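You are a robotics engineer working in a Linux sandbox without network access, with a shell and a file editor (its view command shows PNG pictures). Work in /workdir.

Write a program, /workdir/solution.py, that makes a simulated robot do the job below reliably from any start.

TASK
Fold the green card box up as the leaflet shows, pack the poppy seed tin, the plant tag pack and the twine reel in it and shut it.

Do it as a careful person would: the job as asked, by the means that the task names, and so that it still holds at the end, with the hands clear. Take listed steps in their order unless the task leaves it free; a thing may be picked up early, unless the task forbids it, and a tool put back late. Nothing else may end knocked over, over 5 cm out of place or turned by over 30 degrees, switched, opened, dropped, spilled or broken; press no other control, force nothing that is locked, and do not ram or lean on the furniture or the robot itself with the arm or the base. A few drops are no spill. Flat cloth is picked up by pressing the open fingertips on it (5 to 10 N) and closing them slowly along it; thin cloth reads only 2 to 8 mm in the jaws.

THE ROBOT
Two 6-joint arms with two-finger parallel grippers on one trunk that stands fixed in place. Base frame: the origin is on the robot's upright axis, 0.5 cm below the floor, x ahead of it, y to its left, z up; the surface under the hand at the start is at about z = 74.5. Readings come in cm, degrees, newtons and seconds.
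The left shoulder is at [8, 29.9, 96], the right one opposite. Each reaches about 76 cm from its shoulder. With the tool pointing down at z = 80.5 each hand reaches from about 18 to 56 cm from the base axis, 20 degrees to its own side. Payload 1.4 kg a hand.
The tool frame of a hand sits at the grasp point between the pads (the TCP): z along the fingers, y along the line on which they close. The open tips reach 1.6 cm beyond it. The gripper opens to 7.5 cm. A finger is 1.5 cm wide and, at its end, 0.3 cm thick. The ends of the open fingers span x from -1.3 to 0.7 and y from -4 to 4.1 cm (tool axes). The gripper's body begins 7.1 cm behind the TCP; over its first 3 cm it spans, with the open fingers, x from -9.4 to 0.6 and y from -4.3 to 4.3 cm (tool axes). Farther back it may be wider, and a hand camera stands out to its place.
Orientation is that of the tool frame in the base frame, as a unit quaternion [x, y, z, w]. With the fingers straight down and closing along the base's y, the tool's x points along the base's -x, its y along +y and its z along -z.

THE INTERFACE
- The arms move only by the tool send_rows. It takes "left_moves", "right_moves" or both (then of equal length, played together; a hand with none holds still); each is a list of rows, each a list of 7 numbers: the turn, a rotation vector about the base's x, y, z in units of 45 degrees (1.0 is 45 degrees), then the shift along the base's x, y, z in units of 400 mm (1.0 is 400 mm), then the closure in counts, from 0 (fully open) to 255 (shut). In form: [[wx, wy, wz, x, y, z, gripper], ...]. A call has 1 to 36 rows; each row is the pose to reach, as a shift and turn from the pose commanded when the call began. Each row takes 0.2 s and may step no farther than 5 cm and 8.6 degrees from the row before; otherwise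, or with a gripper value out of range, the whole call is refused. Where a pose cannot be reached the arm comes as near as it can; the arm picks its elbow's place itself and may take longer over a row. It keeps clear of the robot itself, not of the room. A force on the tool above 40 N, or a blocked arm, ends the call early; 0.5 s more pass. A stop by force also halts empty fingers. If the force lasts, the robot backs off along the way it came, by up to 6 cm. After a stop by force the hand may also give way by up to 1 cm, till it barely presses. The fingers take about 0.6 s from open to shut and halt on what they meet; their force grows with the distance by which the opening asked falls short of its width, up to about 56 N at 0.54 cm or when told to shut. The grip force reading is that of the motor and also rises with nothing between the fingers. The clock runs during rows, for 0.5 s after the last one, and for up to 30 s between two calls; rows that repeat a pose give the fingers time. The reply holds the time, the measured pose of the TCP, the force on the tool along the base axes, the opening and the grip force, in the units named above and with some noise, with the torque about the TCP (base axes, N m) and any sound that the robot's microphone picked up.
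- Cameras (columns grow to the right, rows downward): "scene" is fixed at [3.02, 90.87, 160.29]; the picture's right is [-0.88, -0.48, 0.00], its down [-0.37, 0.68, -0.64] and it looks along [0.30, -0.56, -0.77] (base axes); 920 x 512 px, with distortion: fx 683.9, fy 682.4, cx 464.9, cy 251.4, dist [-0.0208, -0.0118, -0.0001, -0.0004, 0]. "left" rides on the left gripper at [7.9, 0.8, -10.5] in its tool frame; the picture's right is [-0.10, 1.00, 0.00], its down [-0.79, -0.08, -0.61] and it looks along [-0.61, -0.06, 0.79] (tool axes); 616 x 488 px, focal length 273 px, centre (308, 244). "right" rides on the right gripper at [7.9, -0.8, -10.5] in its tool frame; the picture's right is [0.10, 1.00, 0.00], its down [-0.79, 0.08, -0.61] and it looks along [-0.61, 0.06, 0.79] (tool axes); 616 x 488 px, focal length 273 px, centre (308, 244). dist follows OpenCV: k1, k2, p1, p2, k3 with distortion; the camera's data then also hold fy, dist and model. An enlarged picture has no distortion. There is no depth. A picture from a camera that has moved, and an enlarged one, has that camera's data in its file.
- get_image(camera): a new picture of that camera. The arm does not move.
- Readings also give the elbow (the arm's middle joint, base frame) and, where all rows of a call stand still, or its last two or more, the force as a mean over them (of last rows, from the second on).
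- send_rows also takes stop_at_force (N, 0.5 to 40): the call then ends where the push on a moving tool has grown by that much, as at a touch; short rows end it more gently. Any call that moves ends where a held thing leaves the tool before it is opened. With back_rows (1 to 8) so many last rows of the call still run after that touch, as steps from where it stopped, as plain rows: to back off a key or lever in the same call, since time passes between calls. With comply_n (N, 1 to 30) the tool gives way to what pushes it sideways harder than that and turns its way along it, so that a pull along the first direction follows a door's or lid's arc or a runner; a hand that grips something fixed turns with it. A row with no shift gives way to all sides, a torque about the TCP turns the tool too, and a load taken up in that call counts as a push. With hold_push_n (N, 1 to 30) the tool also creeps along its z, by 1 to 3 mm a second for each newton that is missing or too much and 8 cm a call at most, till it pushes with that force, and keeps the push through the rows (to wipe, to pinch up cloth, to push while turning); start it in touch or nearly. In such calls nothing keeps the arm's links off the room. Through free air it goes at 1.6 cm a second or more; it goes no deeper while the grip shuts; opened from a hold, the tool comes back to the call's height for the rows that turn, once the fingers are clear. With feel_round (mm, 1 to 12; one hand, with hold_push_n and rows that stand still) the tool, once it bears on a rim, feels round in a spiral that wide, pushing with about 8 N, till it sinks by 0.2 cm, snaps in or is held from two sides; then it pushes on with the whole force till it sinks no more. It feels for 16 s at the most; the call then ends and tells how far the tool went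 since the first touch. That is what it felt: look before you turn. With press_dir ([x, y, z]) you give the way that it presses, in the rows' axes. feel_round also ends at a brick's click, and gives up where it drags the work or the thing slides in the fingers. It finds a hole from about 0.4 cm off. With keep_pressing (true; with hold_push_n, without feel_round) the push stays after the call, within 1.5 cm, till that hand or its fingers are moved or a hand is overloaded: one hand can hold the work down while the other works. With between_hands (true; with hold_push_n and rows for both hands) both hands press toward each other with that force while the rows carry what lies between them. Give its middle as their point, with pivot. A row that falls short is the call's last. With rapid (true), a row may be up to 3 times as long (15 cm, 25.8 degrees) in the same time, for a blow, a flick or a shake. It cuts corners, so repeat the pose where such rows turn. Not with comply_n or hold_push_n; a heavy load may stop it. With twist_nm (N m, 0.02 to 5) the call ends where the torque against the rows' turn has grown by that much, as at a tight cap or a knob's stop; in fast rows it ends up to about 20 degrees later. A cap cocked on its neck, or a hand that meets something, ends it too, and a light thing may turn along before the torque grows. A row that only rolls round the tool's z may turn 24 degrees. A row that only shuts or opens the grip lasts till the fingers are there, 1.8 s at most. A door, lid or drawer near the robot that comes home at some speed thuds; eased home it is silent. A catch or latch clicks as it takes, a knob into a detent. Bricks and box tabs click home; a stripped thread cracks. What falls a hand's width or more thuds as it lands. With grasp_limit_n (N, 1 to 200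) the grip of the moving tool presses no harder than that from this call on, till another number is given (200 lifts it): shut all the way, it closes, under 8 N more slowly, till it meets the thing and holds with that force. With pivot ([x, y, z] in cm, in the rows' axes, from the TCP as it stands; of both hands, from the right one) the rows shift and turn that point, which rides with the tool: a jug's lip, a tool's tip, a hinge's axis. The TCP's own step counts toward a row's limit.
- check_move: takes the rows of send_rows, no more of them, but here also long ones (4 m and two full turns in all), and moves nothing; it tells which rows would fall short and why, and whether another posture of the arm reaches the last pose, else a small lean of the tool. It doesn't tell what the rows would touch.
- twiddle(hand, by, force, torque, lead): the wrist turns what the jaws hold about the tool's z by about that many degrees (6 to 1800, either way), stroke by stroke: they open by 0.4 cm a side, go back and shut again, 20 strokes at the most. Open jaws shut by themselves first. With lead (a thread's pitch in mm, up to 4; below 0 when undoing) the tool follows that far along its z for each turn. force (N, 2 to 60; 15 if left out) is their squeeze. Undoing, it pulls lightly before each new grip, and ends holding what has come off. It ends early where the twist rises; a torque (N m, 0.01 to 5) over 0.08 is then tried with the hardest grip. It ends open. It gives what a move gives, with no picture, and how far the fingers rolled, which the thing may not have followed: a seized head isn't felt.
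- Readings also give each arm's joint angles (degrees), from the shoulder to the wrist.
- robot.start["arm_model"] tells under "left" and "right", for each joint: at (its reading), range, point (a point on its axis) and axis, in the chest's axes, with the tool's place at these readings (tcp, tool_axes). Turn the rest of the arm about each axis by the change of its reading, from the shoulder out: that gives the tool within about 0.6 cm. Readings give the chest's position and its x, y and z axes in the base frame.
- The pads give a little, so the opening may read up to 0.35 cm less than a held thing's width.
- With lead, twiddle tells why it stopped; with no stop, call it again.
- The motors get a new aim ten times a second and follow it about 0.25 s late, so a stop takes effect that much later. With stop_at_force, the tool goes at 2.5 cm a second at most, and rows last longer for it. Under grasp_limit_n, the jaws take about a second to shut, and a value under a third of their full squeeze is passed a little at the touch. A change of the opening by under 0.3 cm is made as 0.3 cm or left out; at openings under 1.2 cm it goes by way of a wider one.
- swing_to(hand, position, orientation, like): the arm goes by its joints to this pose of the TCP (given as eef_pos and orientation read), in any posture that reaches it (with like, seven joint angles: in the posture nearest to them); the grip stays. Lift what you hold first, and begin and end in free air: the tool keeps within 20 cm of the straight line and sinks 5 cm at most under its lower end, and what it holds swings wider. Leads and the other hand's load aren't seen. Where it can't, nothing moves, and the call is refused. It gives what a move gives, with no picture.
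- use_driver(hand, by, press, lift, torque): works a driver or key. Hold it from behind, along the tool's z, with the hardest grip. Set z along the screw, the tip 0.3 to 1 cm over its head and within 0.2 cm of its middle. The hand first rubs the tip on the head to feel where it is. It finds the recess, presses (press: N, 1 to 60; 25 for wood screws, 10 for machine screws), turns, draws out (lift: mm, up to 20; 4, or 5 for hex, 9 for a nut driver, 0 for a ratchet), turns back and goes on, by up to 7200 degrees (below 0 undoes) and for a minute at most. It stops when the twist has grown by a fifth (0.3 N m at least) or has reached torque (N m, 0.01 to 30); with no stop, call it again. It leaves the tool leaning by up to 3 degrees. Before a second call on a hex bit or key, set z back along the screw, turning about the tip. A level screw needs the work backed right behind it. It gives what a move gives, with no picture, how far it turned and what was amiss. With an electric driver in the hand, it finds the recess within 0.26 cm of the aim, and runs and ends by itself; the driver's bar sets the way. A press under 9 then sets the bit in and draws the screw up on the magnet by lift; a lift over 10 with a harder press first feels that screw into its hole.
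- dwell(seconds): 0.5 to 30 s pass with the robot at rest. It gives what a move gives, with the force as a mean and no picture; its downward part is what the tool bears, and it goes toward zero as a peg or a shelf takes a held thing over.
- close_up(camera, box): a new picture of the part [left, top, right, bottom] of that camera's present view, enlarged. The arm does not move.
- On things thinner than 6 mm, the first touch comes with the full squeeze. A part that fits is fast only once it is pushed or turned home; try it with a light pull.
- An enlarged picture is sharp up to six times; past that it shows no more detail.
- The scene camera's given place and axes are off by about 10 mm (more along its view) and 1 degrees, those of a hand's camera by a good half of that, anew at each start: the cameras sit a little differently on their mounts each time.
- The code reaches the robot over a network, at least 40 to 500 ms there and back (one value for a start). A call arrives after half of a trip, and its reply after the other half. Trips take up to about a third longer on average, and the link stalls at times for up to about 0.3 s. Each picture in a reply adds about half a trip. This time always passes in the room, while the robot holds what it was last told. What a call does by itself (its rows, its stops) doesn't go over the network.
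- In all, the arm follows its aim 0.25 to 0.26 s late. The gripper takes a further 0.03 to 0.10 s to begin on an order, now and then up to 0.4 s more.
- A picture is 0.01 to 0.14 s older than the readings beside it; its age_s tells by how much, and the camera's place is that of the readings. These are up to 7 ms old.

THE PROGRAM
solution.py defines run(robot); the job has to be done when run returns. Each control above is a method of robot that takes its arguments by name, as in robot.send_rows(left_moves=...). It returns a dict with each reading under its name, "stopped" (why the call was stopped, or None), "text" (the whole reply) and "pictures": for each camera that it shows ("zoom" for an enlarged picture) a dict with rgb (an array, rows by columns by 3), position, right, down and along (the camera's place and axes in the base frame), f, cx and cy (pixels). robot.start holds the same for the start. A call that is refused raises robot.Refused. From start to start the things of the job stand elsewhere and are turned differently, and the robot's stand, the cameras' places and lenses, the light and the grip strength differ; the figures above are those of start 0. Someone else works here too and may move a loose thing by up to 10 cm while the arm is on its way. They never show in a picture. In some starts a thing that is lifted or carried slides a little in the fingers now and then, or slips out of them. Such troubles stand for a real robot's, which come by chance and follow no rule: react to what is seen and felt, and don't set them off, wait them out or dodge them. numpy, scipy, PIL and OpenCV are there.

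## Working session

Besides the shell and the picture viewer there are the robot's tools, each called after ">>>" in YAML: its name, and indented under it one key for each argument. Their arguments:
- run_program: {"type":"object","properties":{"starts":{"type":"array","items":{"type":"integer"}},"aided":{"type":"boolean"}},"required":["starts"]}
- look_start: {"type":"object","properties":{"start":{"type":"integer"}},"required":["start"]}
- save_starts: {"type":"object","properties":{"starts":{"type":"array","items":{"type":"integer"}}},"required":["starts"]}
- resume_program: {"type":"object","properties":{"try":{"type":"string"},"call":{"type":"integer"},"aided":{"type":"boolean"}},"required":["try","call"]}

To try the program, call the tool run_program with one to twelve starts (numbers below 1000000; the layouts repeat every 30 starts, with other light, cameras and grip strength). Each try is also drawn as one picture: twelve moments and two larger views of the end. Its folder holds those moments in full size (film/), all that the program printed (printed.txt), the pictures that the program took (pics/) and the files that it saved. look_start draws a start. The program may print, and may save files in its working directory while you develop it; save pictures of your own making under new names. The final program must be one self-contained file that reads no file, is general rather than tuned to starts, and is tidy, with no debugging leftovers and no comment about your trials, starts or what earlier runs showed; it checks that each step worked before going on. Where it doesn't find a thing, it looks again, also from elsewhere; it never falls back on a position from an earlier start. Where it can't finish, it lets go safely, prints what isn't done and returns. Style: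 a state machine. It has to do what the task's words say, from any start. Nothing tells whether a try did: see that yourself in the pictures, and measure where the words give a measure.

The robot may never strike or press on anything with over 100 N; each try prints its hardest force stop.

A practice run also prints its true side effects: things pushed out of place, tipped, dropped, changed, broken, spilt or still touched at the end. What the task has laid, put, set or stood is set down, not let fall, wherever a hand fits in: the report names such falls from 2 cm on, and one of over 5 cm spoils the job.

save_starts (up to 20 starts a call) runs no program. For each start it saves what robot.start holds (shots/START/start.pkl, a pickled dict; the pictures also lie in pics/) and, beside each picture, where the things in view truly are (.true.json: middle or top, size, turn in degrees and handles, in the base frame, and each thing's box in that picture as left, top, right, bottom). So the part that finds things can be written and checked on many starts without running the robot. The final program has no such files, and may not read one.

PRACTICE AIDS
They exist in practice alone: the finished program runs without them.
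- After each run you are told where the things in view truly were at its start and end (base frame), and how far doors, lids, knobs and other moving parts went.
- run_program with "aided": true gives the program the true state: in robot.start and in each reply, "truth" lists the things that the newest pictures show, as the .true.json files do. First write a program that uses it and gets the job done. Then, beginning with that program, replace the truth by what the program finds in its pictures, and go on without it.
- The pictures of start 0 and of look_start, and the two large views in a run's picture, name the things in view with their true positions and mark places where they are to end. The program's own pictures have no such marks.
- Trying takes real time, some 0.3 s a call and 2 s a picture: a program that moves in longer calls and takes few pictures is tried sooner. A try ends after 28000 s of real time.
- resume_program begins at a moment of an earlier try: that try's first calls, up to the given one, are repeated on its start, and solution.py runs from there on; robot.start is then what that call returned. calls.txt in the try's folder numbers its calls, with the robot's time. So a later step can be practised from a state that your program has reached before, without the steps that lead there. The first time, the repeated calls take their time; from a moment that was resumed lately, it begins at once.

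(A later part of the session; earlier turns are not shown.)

```bash
cd /workdir; cat dev/ops.py
```

```text
def sided(name, s):
    return name + ("+" if s > 0 else "-")


def touch(box, panel, spot, T, gap=0.0, finger=0):
    """Tip place at which a finger (+1, -1, or 0 for both shut) bears on the outer face of a panel at spot."""
    R, p = box.frame(panel)
    pts = np.vstack([FINGER * [1, f, 1] for f in ((finger,) if finger else (1, -1))]) @ T.T @ R
    over = inside(PANELS[panel][3], pts[:, :2] + spot)
    depth = pts[over, 2].max() if over.any() else 0.0
    return p + R @ [*spot, -HALF - depth] - T[:, 1] * finger * gap / 2


NO_FORCE = np.zeros(3)
CARRY = 6.6  # height at which goods go over the wall
SIGHT = np.array([-0.28, 0.0, 0.96])


class Moves:
    """Ways of the hands about the box."""

    def __init__(s, bot):
        s.bot, s.left, s.right = bot, bot.left, bot.right
        s.box, s.shapes, s.goods = None, [], {}  # shapes: other crease angles that the box may have just now
        s.holder, s.carrying, s.calibrated = None, None, False

    def other(s, arm):
        return s.bot.left if arm is s.bot.right else s.bot.right

    def leaning(s, arm, extra):
        """A lean of the hand toward its shoulder."""
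        return rot(heading(azimuth([6 - s.box.p[0], 30 * arm.side - s.box.p[1]]) + 90), extra)

    def T(s, arm, yaw, lean=0.0, toward=0.0, extra=0.0):
        """A hand posture in the box's frame, mirrored for the right arm."""
        return s.leaning(arm, extra) @ s.box.R @ tool(yaw * arm.side, lean, toward * arm.side)

    def within_reach(s, arm, make, most=35):
        """The waypoints make(extra) for the least extra lean that brings them all within reach."""
        for extra in range(0, most, 4):
            ways = make(extra)
            if min(arm.margin(w["p"], w["R"]) for w in ways) > 6:
                return ways
        raise Trouble(f"the {arm.name} hand cannot reach {np.round(ways[0]['p'])}")

    def above(s, p, height):
        return np.array([p[0], p[1], max(p[2], s.box.p[2] + height)])

    def over(s, arm, p, R):
        """The place above p that is clear of the box, drawn in toward the shoulder as far as reach asks."""
        height = max(9.0, 2 + max(s.box.on(name, *corner)[2] for name in PANELS for corner in PANELS[name][3]) - s.box.p[2])
        places = [s.above(p, height) + heading(azimuth([6 - p[0], 30 * arm.side - p[1]])) * d for d in np.arange(0, 8, 0.5)]
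        return next((place for place in places if arm.margin(place, R) > 4), places[0])

    def travel(s, arm, way):
        """Waypoints that rise clear of the box, swing over and come down to way."""
        p, R = arm.target()
        return [dict(p=s.over(arm, p, R), force=NO_FORCE), dict(p=s.over(arm, way["p"], way["R"]), R=way["R"], gap=way.get("gap", 0), swing=True), way]

    def post(s, arm, place, facing, lean):
        """Bring the open hand to place(T), leaning to the side that its camera is on."""
        def make(extra):
            T = s.leaning(arm, extra) @ tool(facing * arm.side, lean, facing * arm.side)
            return [dict(p=place(T), R=T, gap=7.5)]
        way, = s.within_reach(arm, make)
        s.let_go(arm)
        if np.linalg.norm(way["p"] - arm.target()[0]) > 2:
            arm.move(*s.travel(arm, way), rest=1, step=3.5, turn=7)

    def aim(s, arm, target, facing=125, lean=22, distance=42):
        """Bring the hand to where its camera looks past the fingers at target."""
        distance = min(distance, 9 + math.hypot(target[0] - 6, target[1] - 30 * arm.side))
        s.post(arm, lambda T: target + T @ (TIP - CAM_P[arm.name] - distance * SIGHT), facing, lean)

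    def aside(s, arm):
        s.post(arm, lambda T: np.maximum(s.box.p + [-4, 23 * arm.side, 18], [31, -50, 0]), 130, 30)

    def park(s, arm, beyond=0.0):
        s.post(arm, lambda T: np.array([30, max(32, beyond * arm.side + 22) * arm.side, 96.0]), 150, 10)

    def look(s, arm):
        """Bring the model of the box up to date with the cameras of the free hands; from elsewhere if it doesn't show."""
        before = s.box
        for facing in (125, 100, 150):
            s.aim(arm, s.box.p, facing)
            if not s.holder:
                s.aside(s.other(arm))
            views = [free.view() for free in (arm, s.other(arm)) if free is not s.holder]
            if s.see(views, HELD if s.holder else FREE if s.calibrated else UNKNOWN, s.shapes):
                if s.holder and np.linalg.norm(s.box.p - before.p) > 2.5:
                    raise Trouble("the box has moved under the holding hand")
                return
            s.box = search_box([View(s.bot.picture("scene")), *views], s.box)
        raise Trouble("the box is not to be seen")

    def see(s, views, pose, shapes):
        """Fit the model of the box to the views; tells whether it shows in them."""
        box, share = locate_box(views, s.box, pose, (0.3, 0.15) if s.calibrated else (3, 0.7), shapes)
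        if share > 0.45:
            s.box = box
        return share > 0.45

    def hold(s, arm, u, v, posture, force, brace=(0, 0), gap=0.0, alone=True):
        """Press the base on to the table with the fingertips."""
        s.let_go(arm)
        if alone:
            s.aside(s.other(arm))
        p = s.box.at(u, arm.side * v, HALF + 0.15 + gap / 2 * math.sin(math.radians(posture[1])))
        way, = s.within_reach(arm, lambda extra: [dict(p=p, R=s.T(arm, *posture, extra), gap=gap)])
        arm.move(*s.travel(arm, dict(way, p=p + 1.2 * Z)), dict(way, n=2), dict(force=-force * Z, n=2), dict(force=s.box.R @ [*brace, -force]))
        s.holder = arm

    def let_go(s, arm):
        if s.holder is arm:
            s.holder = None
            arm.move(dict(force=NO_FORCE, n=2), dict(p=arm.target()[0] + 2 * Z, n=2))

    def drag(s, arms, place, turn):
        """Slide the flat blank under the fingertips to a place; two hands also turn it."""
        shift, strokes = np.r_[place - s.box.p[:2], 0], {}
        steps = np.linspace(0, 1, 3 + int(np.linalg.norm(shift) + abs(turn) / 5))
        for arm in arms:
            places = [s.box.p + shift * t + rot(Z, turn * (t - 0.5)) @ [-5.5, 11 * arm.side * (len(arms) - 1), 0.3] for t in steps]
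            strokes[arm] = s.within_reach(arm, lambda extra: [dict(p=p, R=s.leaning(arm, extra) @ tool(180 - 12 * arm.side, 15, 90 * arm.side)) for p in places], 50)
        s.bot.play({arm: arm.plan([*s.travel(arm, dict(ways[0], p=ways[0]["p"] + 2 * Z)), dict(p=ways[0]["p"] - (0.3 if s.calibrated else 1.2) * Z, n=6)])
                    for arm, ways in strokes.items()})
        for arm, ways in strokes.items():
            down, stroke = (arm.tip()[0] - ways[0]["p"]) * Z, ways[-1]["p"] - ways[0]["p"]
            pull = heading(azimuth(stroke)) * min(3.8, 1.8 + 0.35 * np.linalg.norm(stroke))
            strokes[arm] = [dict(w, p=w["p"] + down, force=pull - 5 * Z) for w in ways]
            s.note("drag", arm)
        s.bot.play({arm: arm.plan(ways) for arm, ways in strokes.items()}, rest=1)
        s.bot.play({arm: arm.plan([dict(p=arm.tip()[0], force=NO_FORCE, n=2), dict(p=arm.tip()[0] + 3 * Z, n=3)]) for arm in arms})
        s.box = s.box.moved(shift, turn)

    def prise(s, arm, panel, crease, spot, inward, posture, gap, push, lift, angle):
        """Lift a flat panel by pressing a fingertip against its cut edge and carrying that edge up."""
        spot, inward = np.array(spot), np.array(inward, float)

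        def make(extra):
            T, ahead = rot(s.box.R[:, 1], -extra) @ s.T(arm, *posture), s.box.R @ [*inward, 0]
            ends = np.vstack([(FINGER[FINGER[:, 2] == 0] + [0, gap / 2, 0]) * [1, f, 1] for f in (1, -1)]) @ T.T
            ends = ends[ends[:, 2] < ends[:, 2].min() + 0.3]
            lead = ahead * (ends @ ahead).max() + Z * ends[:, 2].min()

            def way(th, along, z, force, n):
                box = s.box.but({crease: th})
                R, p = box.frame(panel)
                return dict(p=p + R @ [*(spot + inward * along), z] - lead, R=T, gap=gap, force=R @ force, n=n, box=box, axes=R)
            ways = [way(0, -0.55, 1.5, [0, 0, 0], 1), way(0, -0.55, -HALF, [0, 0, 0], 3), way(0, -0.55, -HALF, [0, 0, -4], 2),
                    way(0, 0.3, -HALF, [*inward * push, -3], 5), way(0, 0.3, -HALF, [*inward * push, 0], 4)]
            return ways + [way(th, 0.3, -HALF, [*inward * push, lift * min(1, th / 12)], 2) for th in np.arange(4, angle + 1, 4.0)]
        ways = s.within_reach(arm, make)
        arm.move(*s.travel(arm, ways[0]))
        arm.move(*ways[1:3])
        arm.move(ways[3])
        arm.move(ways[4])
        s.note("bite", arm)
        s.follow(arm, ways[5:] + ways[-1:] * 2, 5, 3, (0, 0, 1))
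        s.note("prise", arm)
        s.bot.wait(1.0)
        arm.move(dict(p=ways[-1]["p"] - s.box.R @ [*inward * 2.0, 0], force=np.zeros(3), n=3))

    def sweep(s, arm, panel, spot, states, posture, force, gap=0.0):
        """Waypoints at which a fingertip bears on spot while the box goes through these states (crease angles)."""
        states = [st if isinstance(st, dict) else {panel: st} for st in states]

        def make(extra):
            ways = []
            for state in states:
                box, th = s.box.but(state), state.get(panel)
                T, axes = s.T(arm, *(posture(th) if callable(posture) else posture), extra), box.frame(panel)[0]
                p = touch(box, panel, spot(th) if callable(spot) else spot, T, gap, -np.sign(gap * T[:, 1] @ axes[:, 2]))
                ways.append(dict(p=s.above(p, 0.35), R=T, gap=gap, force=axes[:, 2] * force, box=box, axes=axes))
            return ways
        return s.within_reach(arm, make)

    def follow(s, arm, ways, most=5.0, chunk=3, free=(1, 1, 1)):
        """Go through waypoints in short stages, adding up to most newtons where the card holds the fingers back."""
        more = np.zeros(3)
        for i in range(0, len(ways), chunk):
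            part = ways[i:i + chunk]
            axes = part[-1]["axes"]
            for _ in range(4):
                arm.move(*[dict(w, force=w["force"] + w["axes"] @ more) for w in part])
                more += 0.7 * arm.shortfall(axes, free)
                more *= min(1.0, most / (np.linalg.norm(more) + 1e-9))
                if (arm.target()[0] - arm.tip()[0]) @ axes[:, 2] < 0.6 or np.linalg.norm(more) > most - 0.01:
                    break
                part = [dict(part[-1], n=1)]
            if (arm.target()[0] - arm.tip()[0]) @ axes[:, 2] > 2.5:
                s.note("stuck", arm)
                raise Trouble("the card does not give way")

    def prise_side(s, arm):
        panel = sided("side", arm.side)
        s.prise(arm, panel, panel, (-1.5, 14.39 * arm.side), (0, -arm.side), (180, 12, 90), 4.0, 11, 4.5, 40)
        s.look(arm)

    def fold_side(s, arm):
        panel, sd = sided("side", arm.side), arm.side
        ways = s.sweep(arm, panel, (-1, 12.7 * sd), np.linspace(20, 142, 19), (180, 40, 90), 3.5)
        arm.move(*s.travel(arm, dict(p=s.box.at(-1, 15.6 * sd, 0.6), R=ways[0]["R"], gap=0)))
        if s.box.angles[panel] < 30:
            depth = min(1.2, 6.2 * math.sin(math.radians(s.box.angles[panel])) - 0.45)
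            first = s.sweep(arm, panel, lambda th: (-1, sd * (14.39 - depth * math.cos(math.radians(50 - th)))), np.linspace(s.box.angles[panel], 65, 12), (180, 40, 90), 4)
            push = -s.box.R[:, 1] * sd * 4
            arm.move(dict(p=s.box.at(-1, 15.3 * sd, 0), force=-2 * Z, n=2), dict(p=s.box.at(-1, (14.5 - 0.65 * depth) * sd, 0), force=push - Z, n=4))
            s.note("under", arm)
            s.follow(arm, [dict(w, force=w["force"] - w["axes"][:, 1] * sd * 3, n=2) for w in first], 5, 2, (0, 0, 1))
            s.note("first", arm)
        arm.move(dict(ways[0], n=4, force=NO_FORCE))
        s.follow(arm, ways[1:] + ways[-1:] * 6)
        s.note("over", arm)
        s.bot.wait(4.0)
        arm.move(*[dict(w, force=NO_FORCE) for w in ways[:4:-2]])
        s.box = s.box.but({panel: 82})
        s.look(arm)

    def fold_front_ear(s, arm):
        panel = sided("fear", arm.side)

        def spot(th):
            return -11.0, arm.side * np.interp(th, [0, 70], [10.5, 11.5])

        def posture(th):
            return np.interp(th, [0, 45], [180, 222]), np.interp(th, [30, 75, 105], [12, 20, 10]), np.interp(th, [0, 70], [90, 155])
        s.fold_ear(arm, panel, s.sweep(arm, panel, spot, np.linspace(-15, 115, 14), posture, 0.7, 3.0), 7, 72)

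    def fold_back_ear(s, arm):
        panel = sided("bear", arm.side)
        s.fold_ear(arm, panel, s.sweep(arm, panel, (10.0, arm.side * 12.0), np.linspace(-20, 152, 18), (180, 6, 90), 0.7), 8, 86)

    def fold_ear(s, arm, panel, ways, back_to, rest):
        arm.move(*s.travel(arm, dict(ways[0], force=NO_FORCE, box=s.box)))
        s.follow(arm, ways[1:] + ways[-1:] * 2, 1, 3)
        s.note("ear", arm)
        s.bot.wait(3.0)
        arm.move(*[dict(w, force=NO_FORCE) for w in ways[back_to:][::-1]])
        s.box = s.box.but({panel: rest})
        s.look(arm)

    def carried(s, panel, spot, T, boxes, **more):
        """Waypoints of a hand that has pinched a panel at spot, as the box goes through these states."""
        grip = s.box.frame(panel)[0].T @ T
        return [dict(p=box.on(panel, *spot), R=box.frame(panel)[0] @ grip, box=box, axes=box.frame(panel)[0], **more) for box in boxes]

    def pinch(s, arm, way, gap, via=()):
        """Come in from above, or along the fingers by way of other postures, and shut them on the card."""
        first, *more = [dict(p=w["p"] - 4.2 * w["R"][:, 2], R=w["R"], gap=gap) for w in via] or [dict(p=way["p"] + 4 * Z, R=way["R"], gap=gap)]
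        s.park(s.other(arm))
        arm.move(*s.travel(arm, first), *more, dict(p=[way, *via][-1]["p"], n=4), dict(p=way["p"], gap=0, n=5), rest=2)
        s.note("pinch", arm)
        if not 0.08 < arm.opening() < 0.7:
            raise Trouble("the fingers have not got hold of the card")

    def unpinch(s, arm, gap, out=Z):
        arm.move(dict(force=NO_FORCE), dict(gap=gap, n=4), dict(p=arm.target()[0] + 4 * out, n=3))

    def tilt_front(s, arm):
        """Break the front crease by tipping the box over it while the front wall stays on the table."""
        panel = sided("side", arm.side)
        T = rot(s.box.R[:, 0], arm.side * (s.box.angles[panel] - 90)) @ s.T(arm, 180, 18, 0)
        flat = s.box.but({"front": 0})
        ways = s.carried(panel, (-4.2, 11.2 * arm.side), T, [flat.but({"front": th}, "front") for th in np.linspace(0, 52, 12)], force=-4 * Z)
        s.pinch(arm, ways[0], 2.5)
        arm.move(*ways)
        s.note("tilt", arm)
        s.bot.wait(3.0)
        arm.move(*ways[::-1])
        s.unpinch(arm, 2.5)
        s.box = s.box.but({"front": 23})
        s.look(arm)

    def roll_front(s, arm):
        sd = arm.side
        spot = (-15.3, 5.3 * sd)

        def make(extra):
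            T, ways = s.T(arm, 90, 33, 90, extra), []
            finger = np.sign(T[:, 1] @ s.box.R[:, 0])
            for turn in np.arange(20, 271, 10.0):
                bend = max(np.interp(turn, [20, 50], [0, 10]), turn - 90)
< truncated lines 284-345 >
....margin(w["p"], w["R"]) > 4]
        s.pinch(arm, start[0], 2.5)
        arm.move(*start, *ways((52, 28), (x, x), 0), *ways((28, 32), (x, 28.5), 0))
        arm.move(*stand, rest=1)
        s.bot.wait(6.0)
        s.note("tilt", arm)
        arm.move(*stand[:3:-1], *ways((45, 45), (28.5, 36), 0), *ways((45, 0), (36, 36), 0))
        s.note("down", arm)
        s.box = s.box.moved(X * (36 - x)).but({"back": 33, "lid": 0.5})
        s.unpinch(arm, 2.5)
        s.look(arm)

    def slide(s, arm, place, turn, slack=1.0):
        """Take the box by its right side and slide it to a place and heading."""
        start, shift = azimuth(s.box.R[:, 0]), np.r_[place - s.box.p[:2], 0]
        if np.linalg.norm(shift) < slack and abs(turn - start) < 3.5 * slack:
            return
        steps = np.linspace(0, 1, 2 + int(max(abs(turn - start) / 5, np.linalg.norm(shift))))
        boxes = [s.box.moved(shift * t, (turn - start) * t) for t in steps]
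        ways = s.within_reach(arm, lambda extra: s.carried("side-", (0, -12.2), s.T(arm, 180, 0, 0, extra), boxes))
        s.pinch(arm, ways[0], 2.5)
        arm.move(*ways, rest=1)
        s.box = boxes[-1]
        s.unpinch(arm, 2.5)
        s.look(arm)

    def fold_flap(s, arm, panel, spot, facing, last, lean, swivel, shift=0.0, sink=0.0):
        """Pinch a flap of the raised lid and turn it far over, while the box bears on the table and swivels along."""
        out, back, rest = np.cross(Z, [*PANELS[panel][2], 0]), s.box.angles["back"], 0.635 * (last - 11)
        first = max(30, s.box.angles[panel])

        def make(extra):
            grip = rot(Z, lean + math.copysign(extra, lean)) @ np.array([np.cross(out, facing * Z), facing * Z, -out]).T

            def way(th, t=0.0, sunk=0.0, z=0.0):
                box = s.box.moved(shift * t, swivel * t).but({"back": back - sunk}).but({"back": back, panel: th}, "back")
                return dict(p=box.on(panel, *spot, z), R=box.frame(panel)[0] @ grip, box=box)
            return ([way(th, z=-1.0) for th in np.linspace(90, first, 4)] + [way(first + (last - first) * t, t, sink * t) for t in np.linspace(0, 1, 26)]
                    + [way(last + (rest - last) * t, 1, sink * (1 - t)) for t in np.linspace(0, 1, 12)])
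        ways = s.within_reach(arm, make, 17)
        s.pinch(arm, ways[4], 7.0, ways[:4])
        arm.move(*[dict(w, force=-Z) for w in ways[4:30]])
        s.note("over", arm)
        s.bot.wait(15.0)
        arm.move(*ways[30:])
        s.box = ways[-1]["box"]
        s.unpinch(arm, 3.0, -arm.target()[1][:, 2])
        s.look(arm)

    def spot(s, name, places):
        """Look for one of the goods at these places, from several sides; whatever else shows is noted too."""
        for facing, lean, least in ((112, 20, 2.3), (140, 8, 2.3), (95, 30, 2.0)):
            for place in places:
                arm = s.left if place[1] > s.box.p[1] - 9 else s.right
                s.aside(s.other(arm))
                s.aim(arm, place, facing, lean, 38)
                found = find_goods(arm.view(), np.r_[place[:2], s.box.p[2] + GOODS_TOP], 22, least)
                s.goodnote(found)
                s.goods.update(found)
                if name in found:
                    return found[name]
        raise Trouble(f"the {name} is not to be seen")

    def leeway(s, thing):
        """How far a thing keeps within the room that the shut lid's wings and flap leave in the box."""
        u, v, _ = ((footprint(thing) - s.box.p) @ s.box.R).T
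        return min(u.min() + 5.3, 6.7 - u.max(), 8.9 - np.abs(v).max())

    def free_place(s, name, slot):
        """The thing as it would lie at the free place of the box that is nearest to its slot."""
        thing, others = s.goods[name], cKDTree(np.vstack([[0, 0, 0], *(footprint(s.goods[other]) for other in s.goods if other != name)]))
        options = []
        for turn in (None,) if thing.across is None else (0, 90):
            for du, dv in np.mgrid[-7:7.1:0.7, -11.2:11.3:0.7].reshape(2, -1).T:
                there = Thing(s.box.at(slot[0] + du, slot[1] + dv, GOODS_TOP), thing.width, None if turn is None else azimuth(s.box.R[:, 0]) + turn)
                if s.leeway(there) > 1:
                    options.append((min(others.query(footprint(there))[0].min(), 0.9) - 0.1 * math.hypot(du, dv) - 0.004 * (turn or 0), there))
        return max(options, key=lambda option: option[0])[1]

    def grips(s, name, there):
        """The arm, and its waypoints at the thing and at its place in the box, that keep the hand clearest of all else."""
        obstacles = [footprint(s.goods[other]) - down * Z for other in s.goods if other != name for down in (0, 0.8, 1.6)]
        obstacles = cKDTree(np.vstack(obstacles + [s.box.surface(panel) for panel in NAMES[1:]]))

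        def best(arm, thing, lean):
            home, gap = azimuth([6 - thing.p[0], 30 * arm.side - thing.p[1]]), min(7.5, thing.width + (1.3 if s.leeway(thing) > -2 else 2.8))
            hand, options = np.vstack([(FINGER[::4] + [0, gap / 2, 0]) * [1, f, 1] for f in (1, -1)] + [HAND_HULL]), [(-9, None)]
            for yaw in home + np.arange(-60, 61, 15) if thing.across is None else (thing.across + 90, thing.across - 90):
                T = tool(yaw, lean, yaw)
                p = thing.p - (GOODS_TOP - 0.3) * Z + T[:, 2] * [1, 1, 0]
                if min(arm.margin(p + way, T) for way in (0, CARRY * Z, -7 * T[:, 2])) > 4:
                    x, _, z = (p + HAND_HULL @ T.T).min(0)
                    room = min(obstacles.query(p + hand @ T.T)[0].min(), x - 16, z - s.box.p[2] - 2, 1.5)
                    options.append((room + 0.3 * heading(yaw) @ heading(110 * arm.side), dict(p=p, R=T, gap=gap)))
            return max(options, key=lambda option: option[0])
        plans = [(arm, lean, best(arm, s.goods[name], lean), best(arm, there, lean)) for arm in (s.right, s.left) for lean in range(0, 46, 5)]
        arm, _, take, put = max(plans, key=lambda plan: min(plan[2][0] - 0.4, plan[3][0]) + 0.2 * (plan[2][0] + plan[3][0]) - 0.01 * plan[1] + 0.1 * min(0, 5 + plan[0].side * s.goods[name].p[1]))
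        if min(take[0], put[0]) < 0:
            raise Trouble(f"no hand can get at the {name}")
        s.gripnote(arm, _, take, put)
        return arm, take[1], put[1]

    def pick_up(s, arm, name, take):
        thing, hover = s.goods[name], dict(take, p=take["p"] - 7 * take["R"][:, 2], gap=7.5)
        s.park(s.other(arm), thing.p[1])
        arm.move(*s.travel(arm, hover), rest=1)
        now = find_goods(arm.view(), thing.p, 7, 2.0).get(name)
        s.goodnote({name: now} if now else {})
        if now is None or np.linalg.norm(now.p - thing.p) > 2:
            raise Trouble(f"the {name} is no longer where it was")
        closing = take["R"][:, 1]
        take = dict(take, p=take["p"] + (now.p - thing.p + closing * ((now.p - thing.p) @ closing)) / 2)
        arm.move(dict(take, p=take["p"] - 3 * take["R"][:, 2], n=3), rest=1)
        take["p"] = take["p"] + (arm.target()[0] - arm.tip()[0]) * [0.7, 0.7, 0]
        arm.move(dict(take, force=-1.5 * Z, n=5), rest=1)
        s.note("land", arm)
        if arm.tip()[0][2] - take["p"][2] > 1.8:
            raise Trouble(f"a finger has come down on the {name}")
        arm.move(dict(gap=0, force=NO_FORCE, n=3), rest=4, grasp_limit_n=12)
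        s.note("grip", arm)
        if abs(arm.opening() - thing.width) > 1:
            raise Trouble(f"the fingers have not got hold of the {name}")
        s.carrying = arm, dict(p=take["p"], R=take["R"])

    def put_down(s, arm, name, put):
        """Carry what the hand holds low round the raised lid and over the wall, and set it down."""
        p, width = arm.target()[0], arm.opening()
        u, v, _ = s.box.R.T @ (p - s.box.p)
        arm.move(dict(p=p + 3 * Z, n=4), dict(p=s.box.at(min(u, 2), np.clip(v, -17, 17), CARRY), n=3), step=1.5)
        if arm.opening() > width - 1:
            arm.move(dict(p=put["p"] + CARRY * Z, R=put["R"]), dict(p=put["p"] + 3 * Z, n=3), rest=1, step=1.5)
            place = put["p"] + (arm.target()[0] - arm.tip()[0]) * [0.7, 0.7, 0]
        if arm.opening() < width - 1:
            s.carrying = None
            raise Trouble(f"the {name} has slipped from the fingers")
        arm.move(dict(p=place + Z, n=2), dict(p=place, force=-Z, n=4), rest=1)
        s.note("put", arm)
        if arm.tip()[0][2] - place[2] > 1.7 and arm.opening() > width - 1:
            raise Trouble(f"the {name} does not come down to the floor of the box")
        s.carrying = None
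        arm.move(dict(gap=width + 0.9, force=NO_FORCE, n=3), rest=2)
        arm.move(dict(p=place + CARRY * Z, n=4), grasp_limit_n=200)

    def release(s):
        """Put back what is being carried, take the load off both hands, open them a little and draw them out."""
        s.bot.wait(0.5)
        for arm in s.bot.arms:
            arm.restart()
        if s.carrying:
            (arm, take), s.carrying = s.carrying, None
            arm.move(dict(p=s.above(arm.tip()[0], CARRY)), dict(take, p=take["p"] + CARRY * Z), dict(take, n=6), rest=1)
        s.holder = None
        for arm in s.bot.arms:
            p, T = arm.tip()
            out = next((p + way for way in (2 * Z - 2 * T[:, 2], -2 * T[:, 2]) if p[2] < s.box.p[2] + 16 and arm.margin(p + way, T) > 2), p)
            arm.move(dict(gap=min(7.5, arm.opening() + 1.2), n=4), dict(p=out, n=6), grasp_limit_n=12)
            arm.move(dict(), grasp_limit_n=200)

    def on_lid(s, arm, back, lid, inset=3.5, lean=0.0, gap=7.5, tuck=None):
        """The far finger on the lid, inset from its front edge; given tuck, the near finger bends the flap to that angle."""
        box, v = s.box.but({"back": back, "lid": lid, "tuck": tuck or s.box.angles["tuck"]}), 0.5 * arm.side
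        axes, far = box.frame("lid")[0], box.on("lid", 23.71 - inset, v, -HALF)
        force = axes[:, 2] * 2.0
        if back + lid <= 90:
            far, force = box.on("lid", 23.71, v) + s.box.R @ [HALF, 0, -0.2 - inset], -s.box.R[:, 0] * back / 70
        elif lid > 60:
            axes, force = tool(0), s.box.R @ [np.interp(tuck or 0, [80, 110], [-0.7, 2]), 0, -np.interp(back + lid, [160, 167, 172], [0.3, 2, 5])]
        if tuck:
            span = s.box.R.T @ (far - box.on("tuck", 27.0, v, -HALF))
            lean, gap = math.degrees(math.atan2(span[2], span[0])), np.linalg.norm(span)
        T = rot(s.box.R[:, 0], np.interp(back + lid, [40, 80], [-15, 0]) * arm.side) @ s.T(arm, 90, lean, 180)
        return dict(p=far - T[:, 1] * arm.side * gap / 2, R=T, gap=gap, box=box, axes=axes, force=force)

    def lid_contact(s, arm):
        """The lid's angle and the far finger's inset, as the place of that finger tells them."""
        p, T = arm.tip()
        u, _, z = s.box.R.T @ (p + T[:, 1] * arm.side * arm.opening() / 2 - s.box.at(6.66, 0, 4.71))
        return math.degrees(math.atan2(-u, z)), float(np.clip(12.34 - math.hypot(u, z), 2.5, 4.5))

    def hold_front_wall(s, arm):
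        """Press on the end of the front wall's top, where the lid's flap passes by."""
        p = s.box.at(-6.4, arm.side * 8.2, 5.1)
        arm.move(*s.travel(arm, dict(p=p + 1.5 * Z, R=s.T(arm, 180, 55, 100), gap=0)), rest=1)
        arm.move(dict(p=p + (arm.target()[0] - arm.tip()[0]) * [0.7, 0.7, 0], force=-2 * Z, n=3), dict(force=-13 * Z, n=3), rest=1)
        s.holder = arm
        s.note("hold", arm)
        if np.linalg.norm(arm.tip()[0] - p) > 1.2:
            raise Trouble("the fingers have slipped off the front wall")

    def bring_lid_over(s, arm):
        """Push the back wall up and the lid three quarters of the way down."""
        back, lid = s.box.angles["back"], max(0, s.box.angles["lid"])
        states = [(b, lid) for b in np.arange(min(back, 89), 90, 5.0) if b + lid < 152] + [(90, th) for th in np.linspace(lid, 62, 2 + int(abs(62 - lid) / 3.5))]
        ways = s.within_reach(arm, lambda extra: [s.on_lid(arm, b, th, np.interp(b + th, [45, 85], [1.5, 3.5]), np.interp(b + th, [30, 70], [extra / 2, 0])) for b, th in states])
        arm.move(*s.travel(arm, dict(ways[0], p=ways[0]["p"] + s.box.R[:, 0] * 1.5, force=NO_FORCE)))
        s.note("hook", arm)
        s.follow(arm, ways, 2, 4)
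        s.note("up %.0f %.1f" % s.lid_contact(arm), arm)
        s.box = ways[-1]["box"]

    def tuck_in(s, arm):
        """Bend the flap in between the fingers and lead it down behind the front wall; if it catches, lift it again."""
        near = [s.on_lid(arm, 90, 62, lean=9 * t, gap=7.5 - 1.3 * t) for t in np.linspace(0, 1, 6)]
        bend = [s.on_lid(arm, 90 - 5 * t, 62 + 5 * t, tuck=80 + 40 * t) for t in np.linspace(0, 1, 12)]
        down = [s.on_lid(arm, 85, lid, tuck=120) for lid in np.linspace(70, 81, 9)]
        arm.move(dict(), grasp_limit_n=12)
        s.follow(arm, near + bend, 3, 3)
        s.note("bend", arm)
        s.follow(arm, down, 2, 3, (0, 0, 1))
        s.note("down", arm)
        entered = arm.tip()[0][2] - arm.target()[0][2] < 0.45
        if not entered:
            arm.move(*(near + bend + down)[::-1])
        return entered

    def leave_front_wall(s, arm):
        p, T = arm.target()
        s.holder, forward = None, -s.box.R[:, 0]
        arm.move(dict(force=NO_FORCE, n=2), dict(p=p + 0.4 * Z), dict(p=p + 0.5 * Z + forward - T[:, 2], n=2), dict(p=p + Z + 1.5 * forward - 8 * T[:, 2]))
        s.note("off", arm)

    def free_flap(s, arm):
        """Draw the near finger out from between the flap and the wall while the far one keeps the lid down."""
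        lean, gap = math.degrees(math.acos(-arm.target()[1][2, 2])), arm.gap
        arm.move(*[s.on_lid(arm, 86, 82 + 4 * t, lean=lean - (lean + 5) * t, gap=gap + (4.4 - gap) * min(1, 2 * t)) for t in np.linspace(0, 1, 10)], grasp_limit_n=200)
        s.note("level", arm)
        s.follow(arm, [s.on_lid(arm, 87, 86 + 3 * t, lean=-5, gap=4.4 + 3.1 * t) for t in np.linspace(0, 1, 6)], 2, 6, (0, 0, 1))
        s.note("open %.0f %.1f" % s.lid_contact(arm), arm)
        if s.lid_contact(arm)[0] < 79:
            raise Trouble("the flap has not stayed behind the front wall")
        s.box = s.box.but({"back": 87, "lid": 90, "tuck": 88, "bear+": 89, "bear-": 89})

    def watch(s, arm):
        """See from the side where the box stands while the other hand holds its lid."""
        angles = s.box.angles
        s.aim(arm, s.box.p, 115, 40, 36)
        s.see([arm.view()], FREE, [])
        s.box = s.box.but(angles)

    def press_lid(s, arm):
        """Press the lid home and keep it there while its creases settle."""
        ways = [s.on_lid(arm, 89, th, 3.0, lean=-5) for th in np.linspace(75, 93, 10)]
        if np.linalg.norm(arm.tip()[0] - ways[-1]["p"]) > 4:
            arm.move(*s.travel(arm, dict(ways[0], force=NO_FORCE)), *ways[:7])
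        arm.move(*ways[7:], dict(force=-13 * Z, n=4))
        s.bot.wait(10.0)
        s.note("home", arm)
        arm.move(*[dict(w, force=NO_FORCE) for w in ways[::-1]])
        s.note("out", arm)
        s.box = s.box.but({"back": 88, "lid": 93, "tuck": 86})
```

```bash
cd /workdir; sed -n 275,350p dev/ops.py
```

```text
    def roll_front(s, arm):
        sd = arm.side
        spot = (-15.3, 5.3 * sd)

        def make(extra):
            T, ways = s.T(arm, 90, 33, 90, extra), []
            finger = np.sign(T[:, 1] @ s.box.R[:, 0])
            for turn in np.arange(20, 271, 10.0):
                bend = max(np.interp(turn, [20, 50], [0, 10]), turn - 90)
                top = min(0.85 * bend, 90)
                box = s.box.but({"front": turn - bend, "top": top, "inner": bend - top})
                pad = touch(box, "inner", spot, T, 0, finger)
                reach = (s.box.R.T @ (pad - s.box.p))[0] + 6.81
                gap = 0.0 if turn < 90 else float(np.clip(reach + np.interp(turn, [180, 220], [1.0, 0]), 0, 7.5))
                normal = box.frame("inner")[0][:, 2]
                force = normal * np.interp(turn, [90, 120], [2, 4])
                if turn > 180:
                    force = -np.interp(turn, [190, 230, 270], [4.5, 5, 6]) * Z + s.box.R[:, 0] * 2
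                ways.append(dict(p=s.above(pad - T[:, 1] * finger * gap / 2, 0.3), R=T, gap=gap, force=force, box=box, n=1 + (turn > 180), axes=box.frame("inner")[0]))
            return ways
        ways = s.within_reach(arm, make)
        if s.box.angles["top"] > 30:
            # A wall that has sprung back keeps its bends: the near finger stands it up, then the far one steps on the inner wall.
            behind = [dict(ways[0], p=s.box.at(u + 3.75, spot[1], z), gap=7.5, force=NO_FORCE, box=s.box) for u, z in ((-12, 3.2), (-8, 3.4), (-6.8, 3.6), (-6.9, 4.4))]
            rising, bending, sinking = behind[:2], behind[2:], [dict(ways[18], force=NO_FORCE, n=5)] + ways[18:23]
        else:
            rising, bending, sinking = ways[:8], ways[8:17], ways[17:23]
        arm.move(*s.travel(arm, dict(rising[0], p=rising[0]["p"] - s.box.R[:, 0], force=NO_FORCE, box=s.box)), grasp_limit_n=14)
        s.follow(arm, rising, 4, 3)
        s.holder.move(dict(p=s.holder.target()[0] + s.box.R[:, 1] * sd * 1.1, gap=4.5, n=6), rest=3, grasp_limit_n=5)
        s.note("clamp", s.holder)
        s.follow(arm, bending, 4, 3)
        s.holder.move(dict(p=s.holder.target()[0] + s.box.R[:, 1] * -sd * 0.5, gap=6.4, n=3), rest=1, grasp_limit_n=200)
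        arm.move(*sinking, rest=1)
        s.note("roll", arm)
        arm.move(dict(force=-9 * Z, n=2), rest=1)
        s.note("low", arm)
        arm.move(dict(p=s.box.at(-6.3, spot[1], 0.6), force=-3 * Z, gap=0, n=6), rest=5, grasp_limit_n=200)
        s.note("squeeze", arm)
        s.box = s.box.but({"front": 90, "top": 80, "inner": 100, "side+": 89, "side-": 89, "fear+": 90, "fear-": 90})
        for squeeze in (8, 10, 12):
            arm.move(dict(gap=0), rest=3, grasp_limit_n=squeeze)
            arm.move(dict(p=s.box.at(-6.3, spot[1], 0.3), force=-2 * squeeze * Z, n=4), rest=2)
            s.note("stroke", arm)
            arm.move(dict(force=-3 * Z, n=2))
            if s.bot.clicks >= 2:
                break
            arm.move(dict(gap=1.4, force=NO_FORCE, n=3), dict(p=s.box.at(-6.3, spot[1], 1.5), n=3), dict(gap=0, n=3))
        s.hold(s.holder, 3.5, 5.5, (173, 20, 90), 12, alone=False)
        arm.move(dict(gap=3.0, force=NO_FORCE, n=4), grasp_limit_n=200)

    def lock_front(s, arm):
        T = s.T(arm, 90, 38, 160)
        p = s.box.at(-5.85, 3.0 * arm.side, 4.9) - T @ [-0.4, -0.75 * np.sign(T[:, 1] @ s.box.R[:, 0]), -2.6]
        arm.move(dict(p=s.above(arm.target()[0], 7)), dict(p=s.above(p, 7), R=T, gap=0), dict(p=p + 1.5 * Z), dict(p=p, n=2))
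        for force in (8, 16, 24):
            if force < 20 or s.bot.clicks < 2:
                arm.move(dict(force=s.box.R @ [-0.2 * force, 0, -force], n=2), rest=1)
                s.note("press", arm)
        s.bot.wait(3.0)
        arm.move(dict(force=NO_FORCE, n=2), dict(p=p + 2 * Z, n=2))
        s.box = s.box.but({"top": 88, "inner": 92})

    def tilt_back(s, arm):
        """Stand the box on its back wall; half way up it is drawn near, where the wrist can lean farthest."""
        def ways(angles, places, press):
            steps = np.linspace(0, 1, 2 + int(abs(angles[1] - angles[0]) / 4 + abs(places[1] - places[0])))
            boxes = [flat.but({"back": np.interp(t, (0, 1), angles)}, "back").moved(X * (np.interp(t, (0, 1), places) - x) + Z * 0.4 * (not press)) for t in steps]
            return s.carried(sided("side", arm.side), (2.5, 12.2 * arm.side), s.T(arm, 180, 51, 180), boxes, force=-press * Z)
        x, flat = s.box.p[0], s.box.but({"back": 0})
        start, stand = ways((0, 52), (x, x), 3), [w for w in ways((32, 89), (28.5, 28.5), 4) if arm.margin(w["p"], w["R"]) > 4]
        s.pinch(arm, start[0], 2.5)
        arm.move(*start, *ways((52, 28), (x, x), 0), *ways((28, 32), (x, 28.5), 0))
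        arm.move(*stand, rest=1)
        s.bot.wait(6.0)
        s.note("tilt", arm)
```

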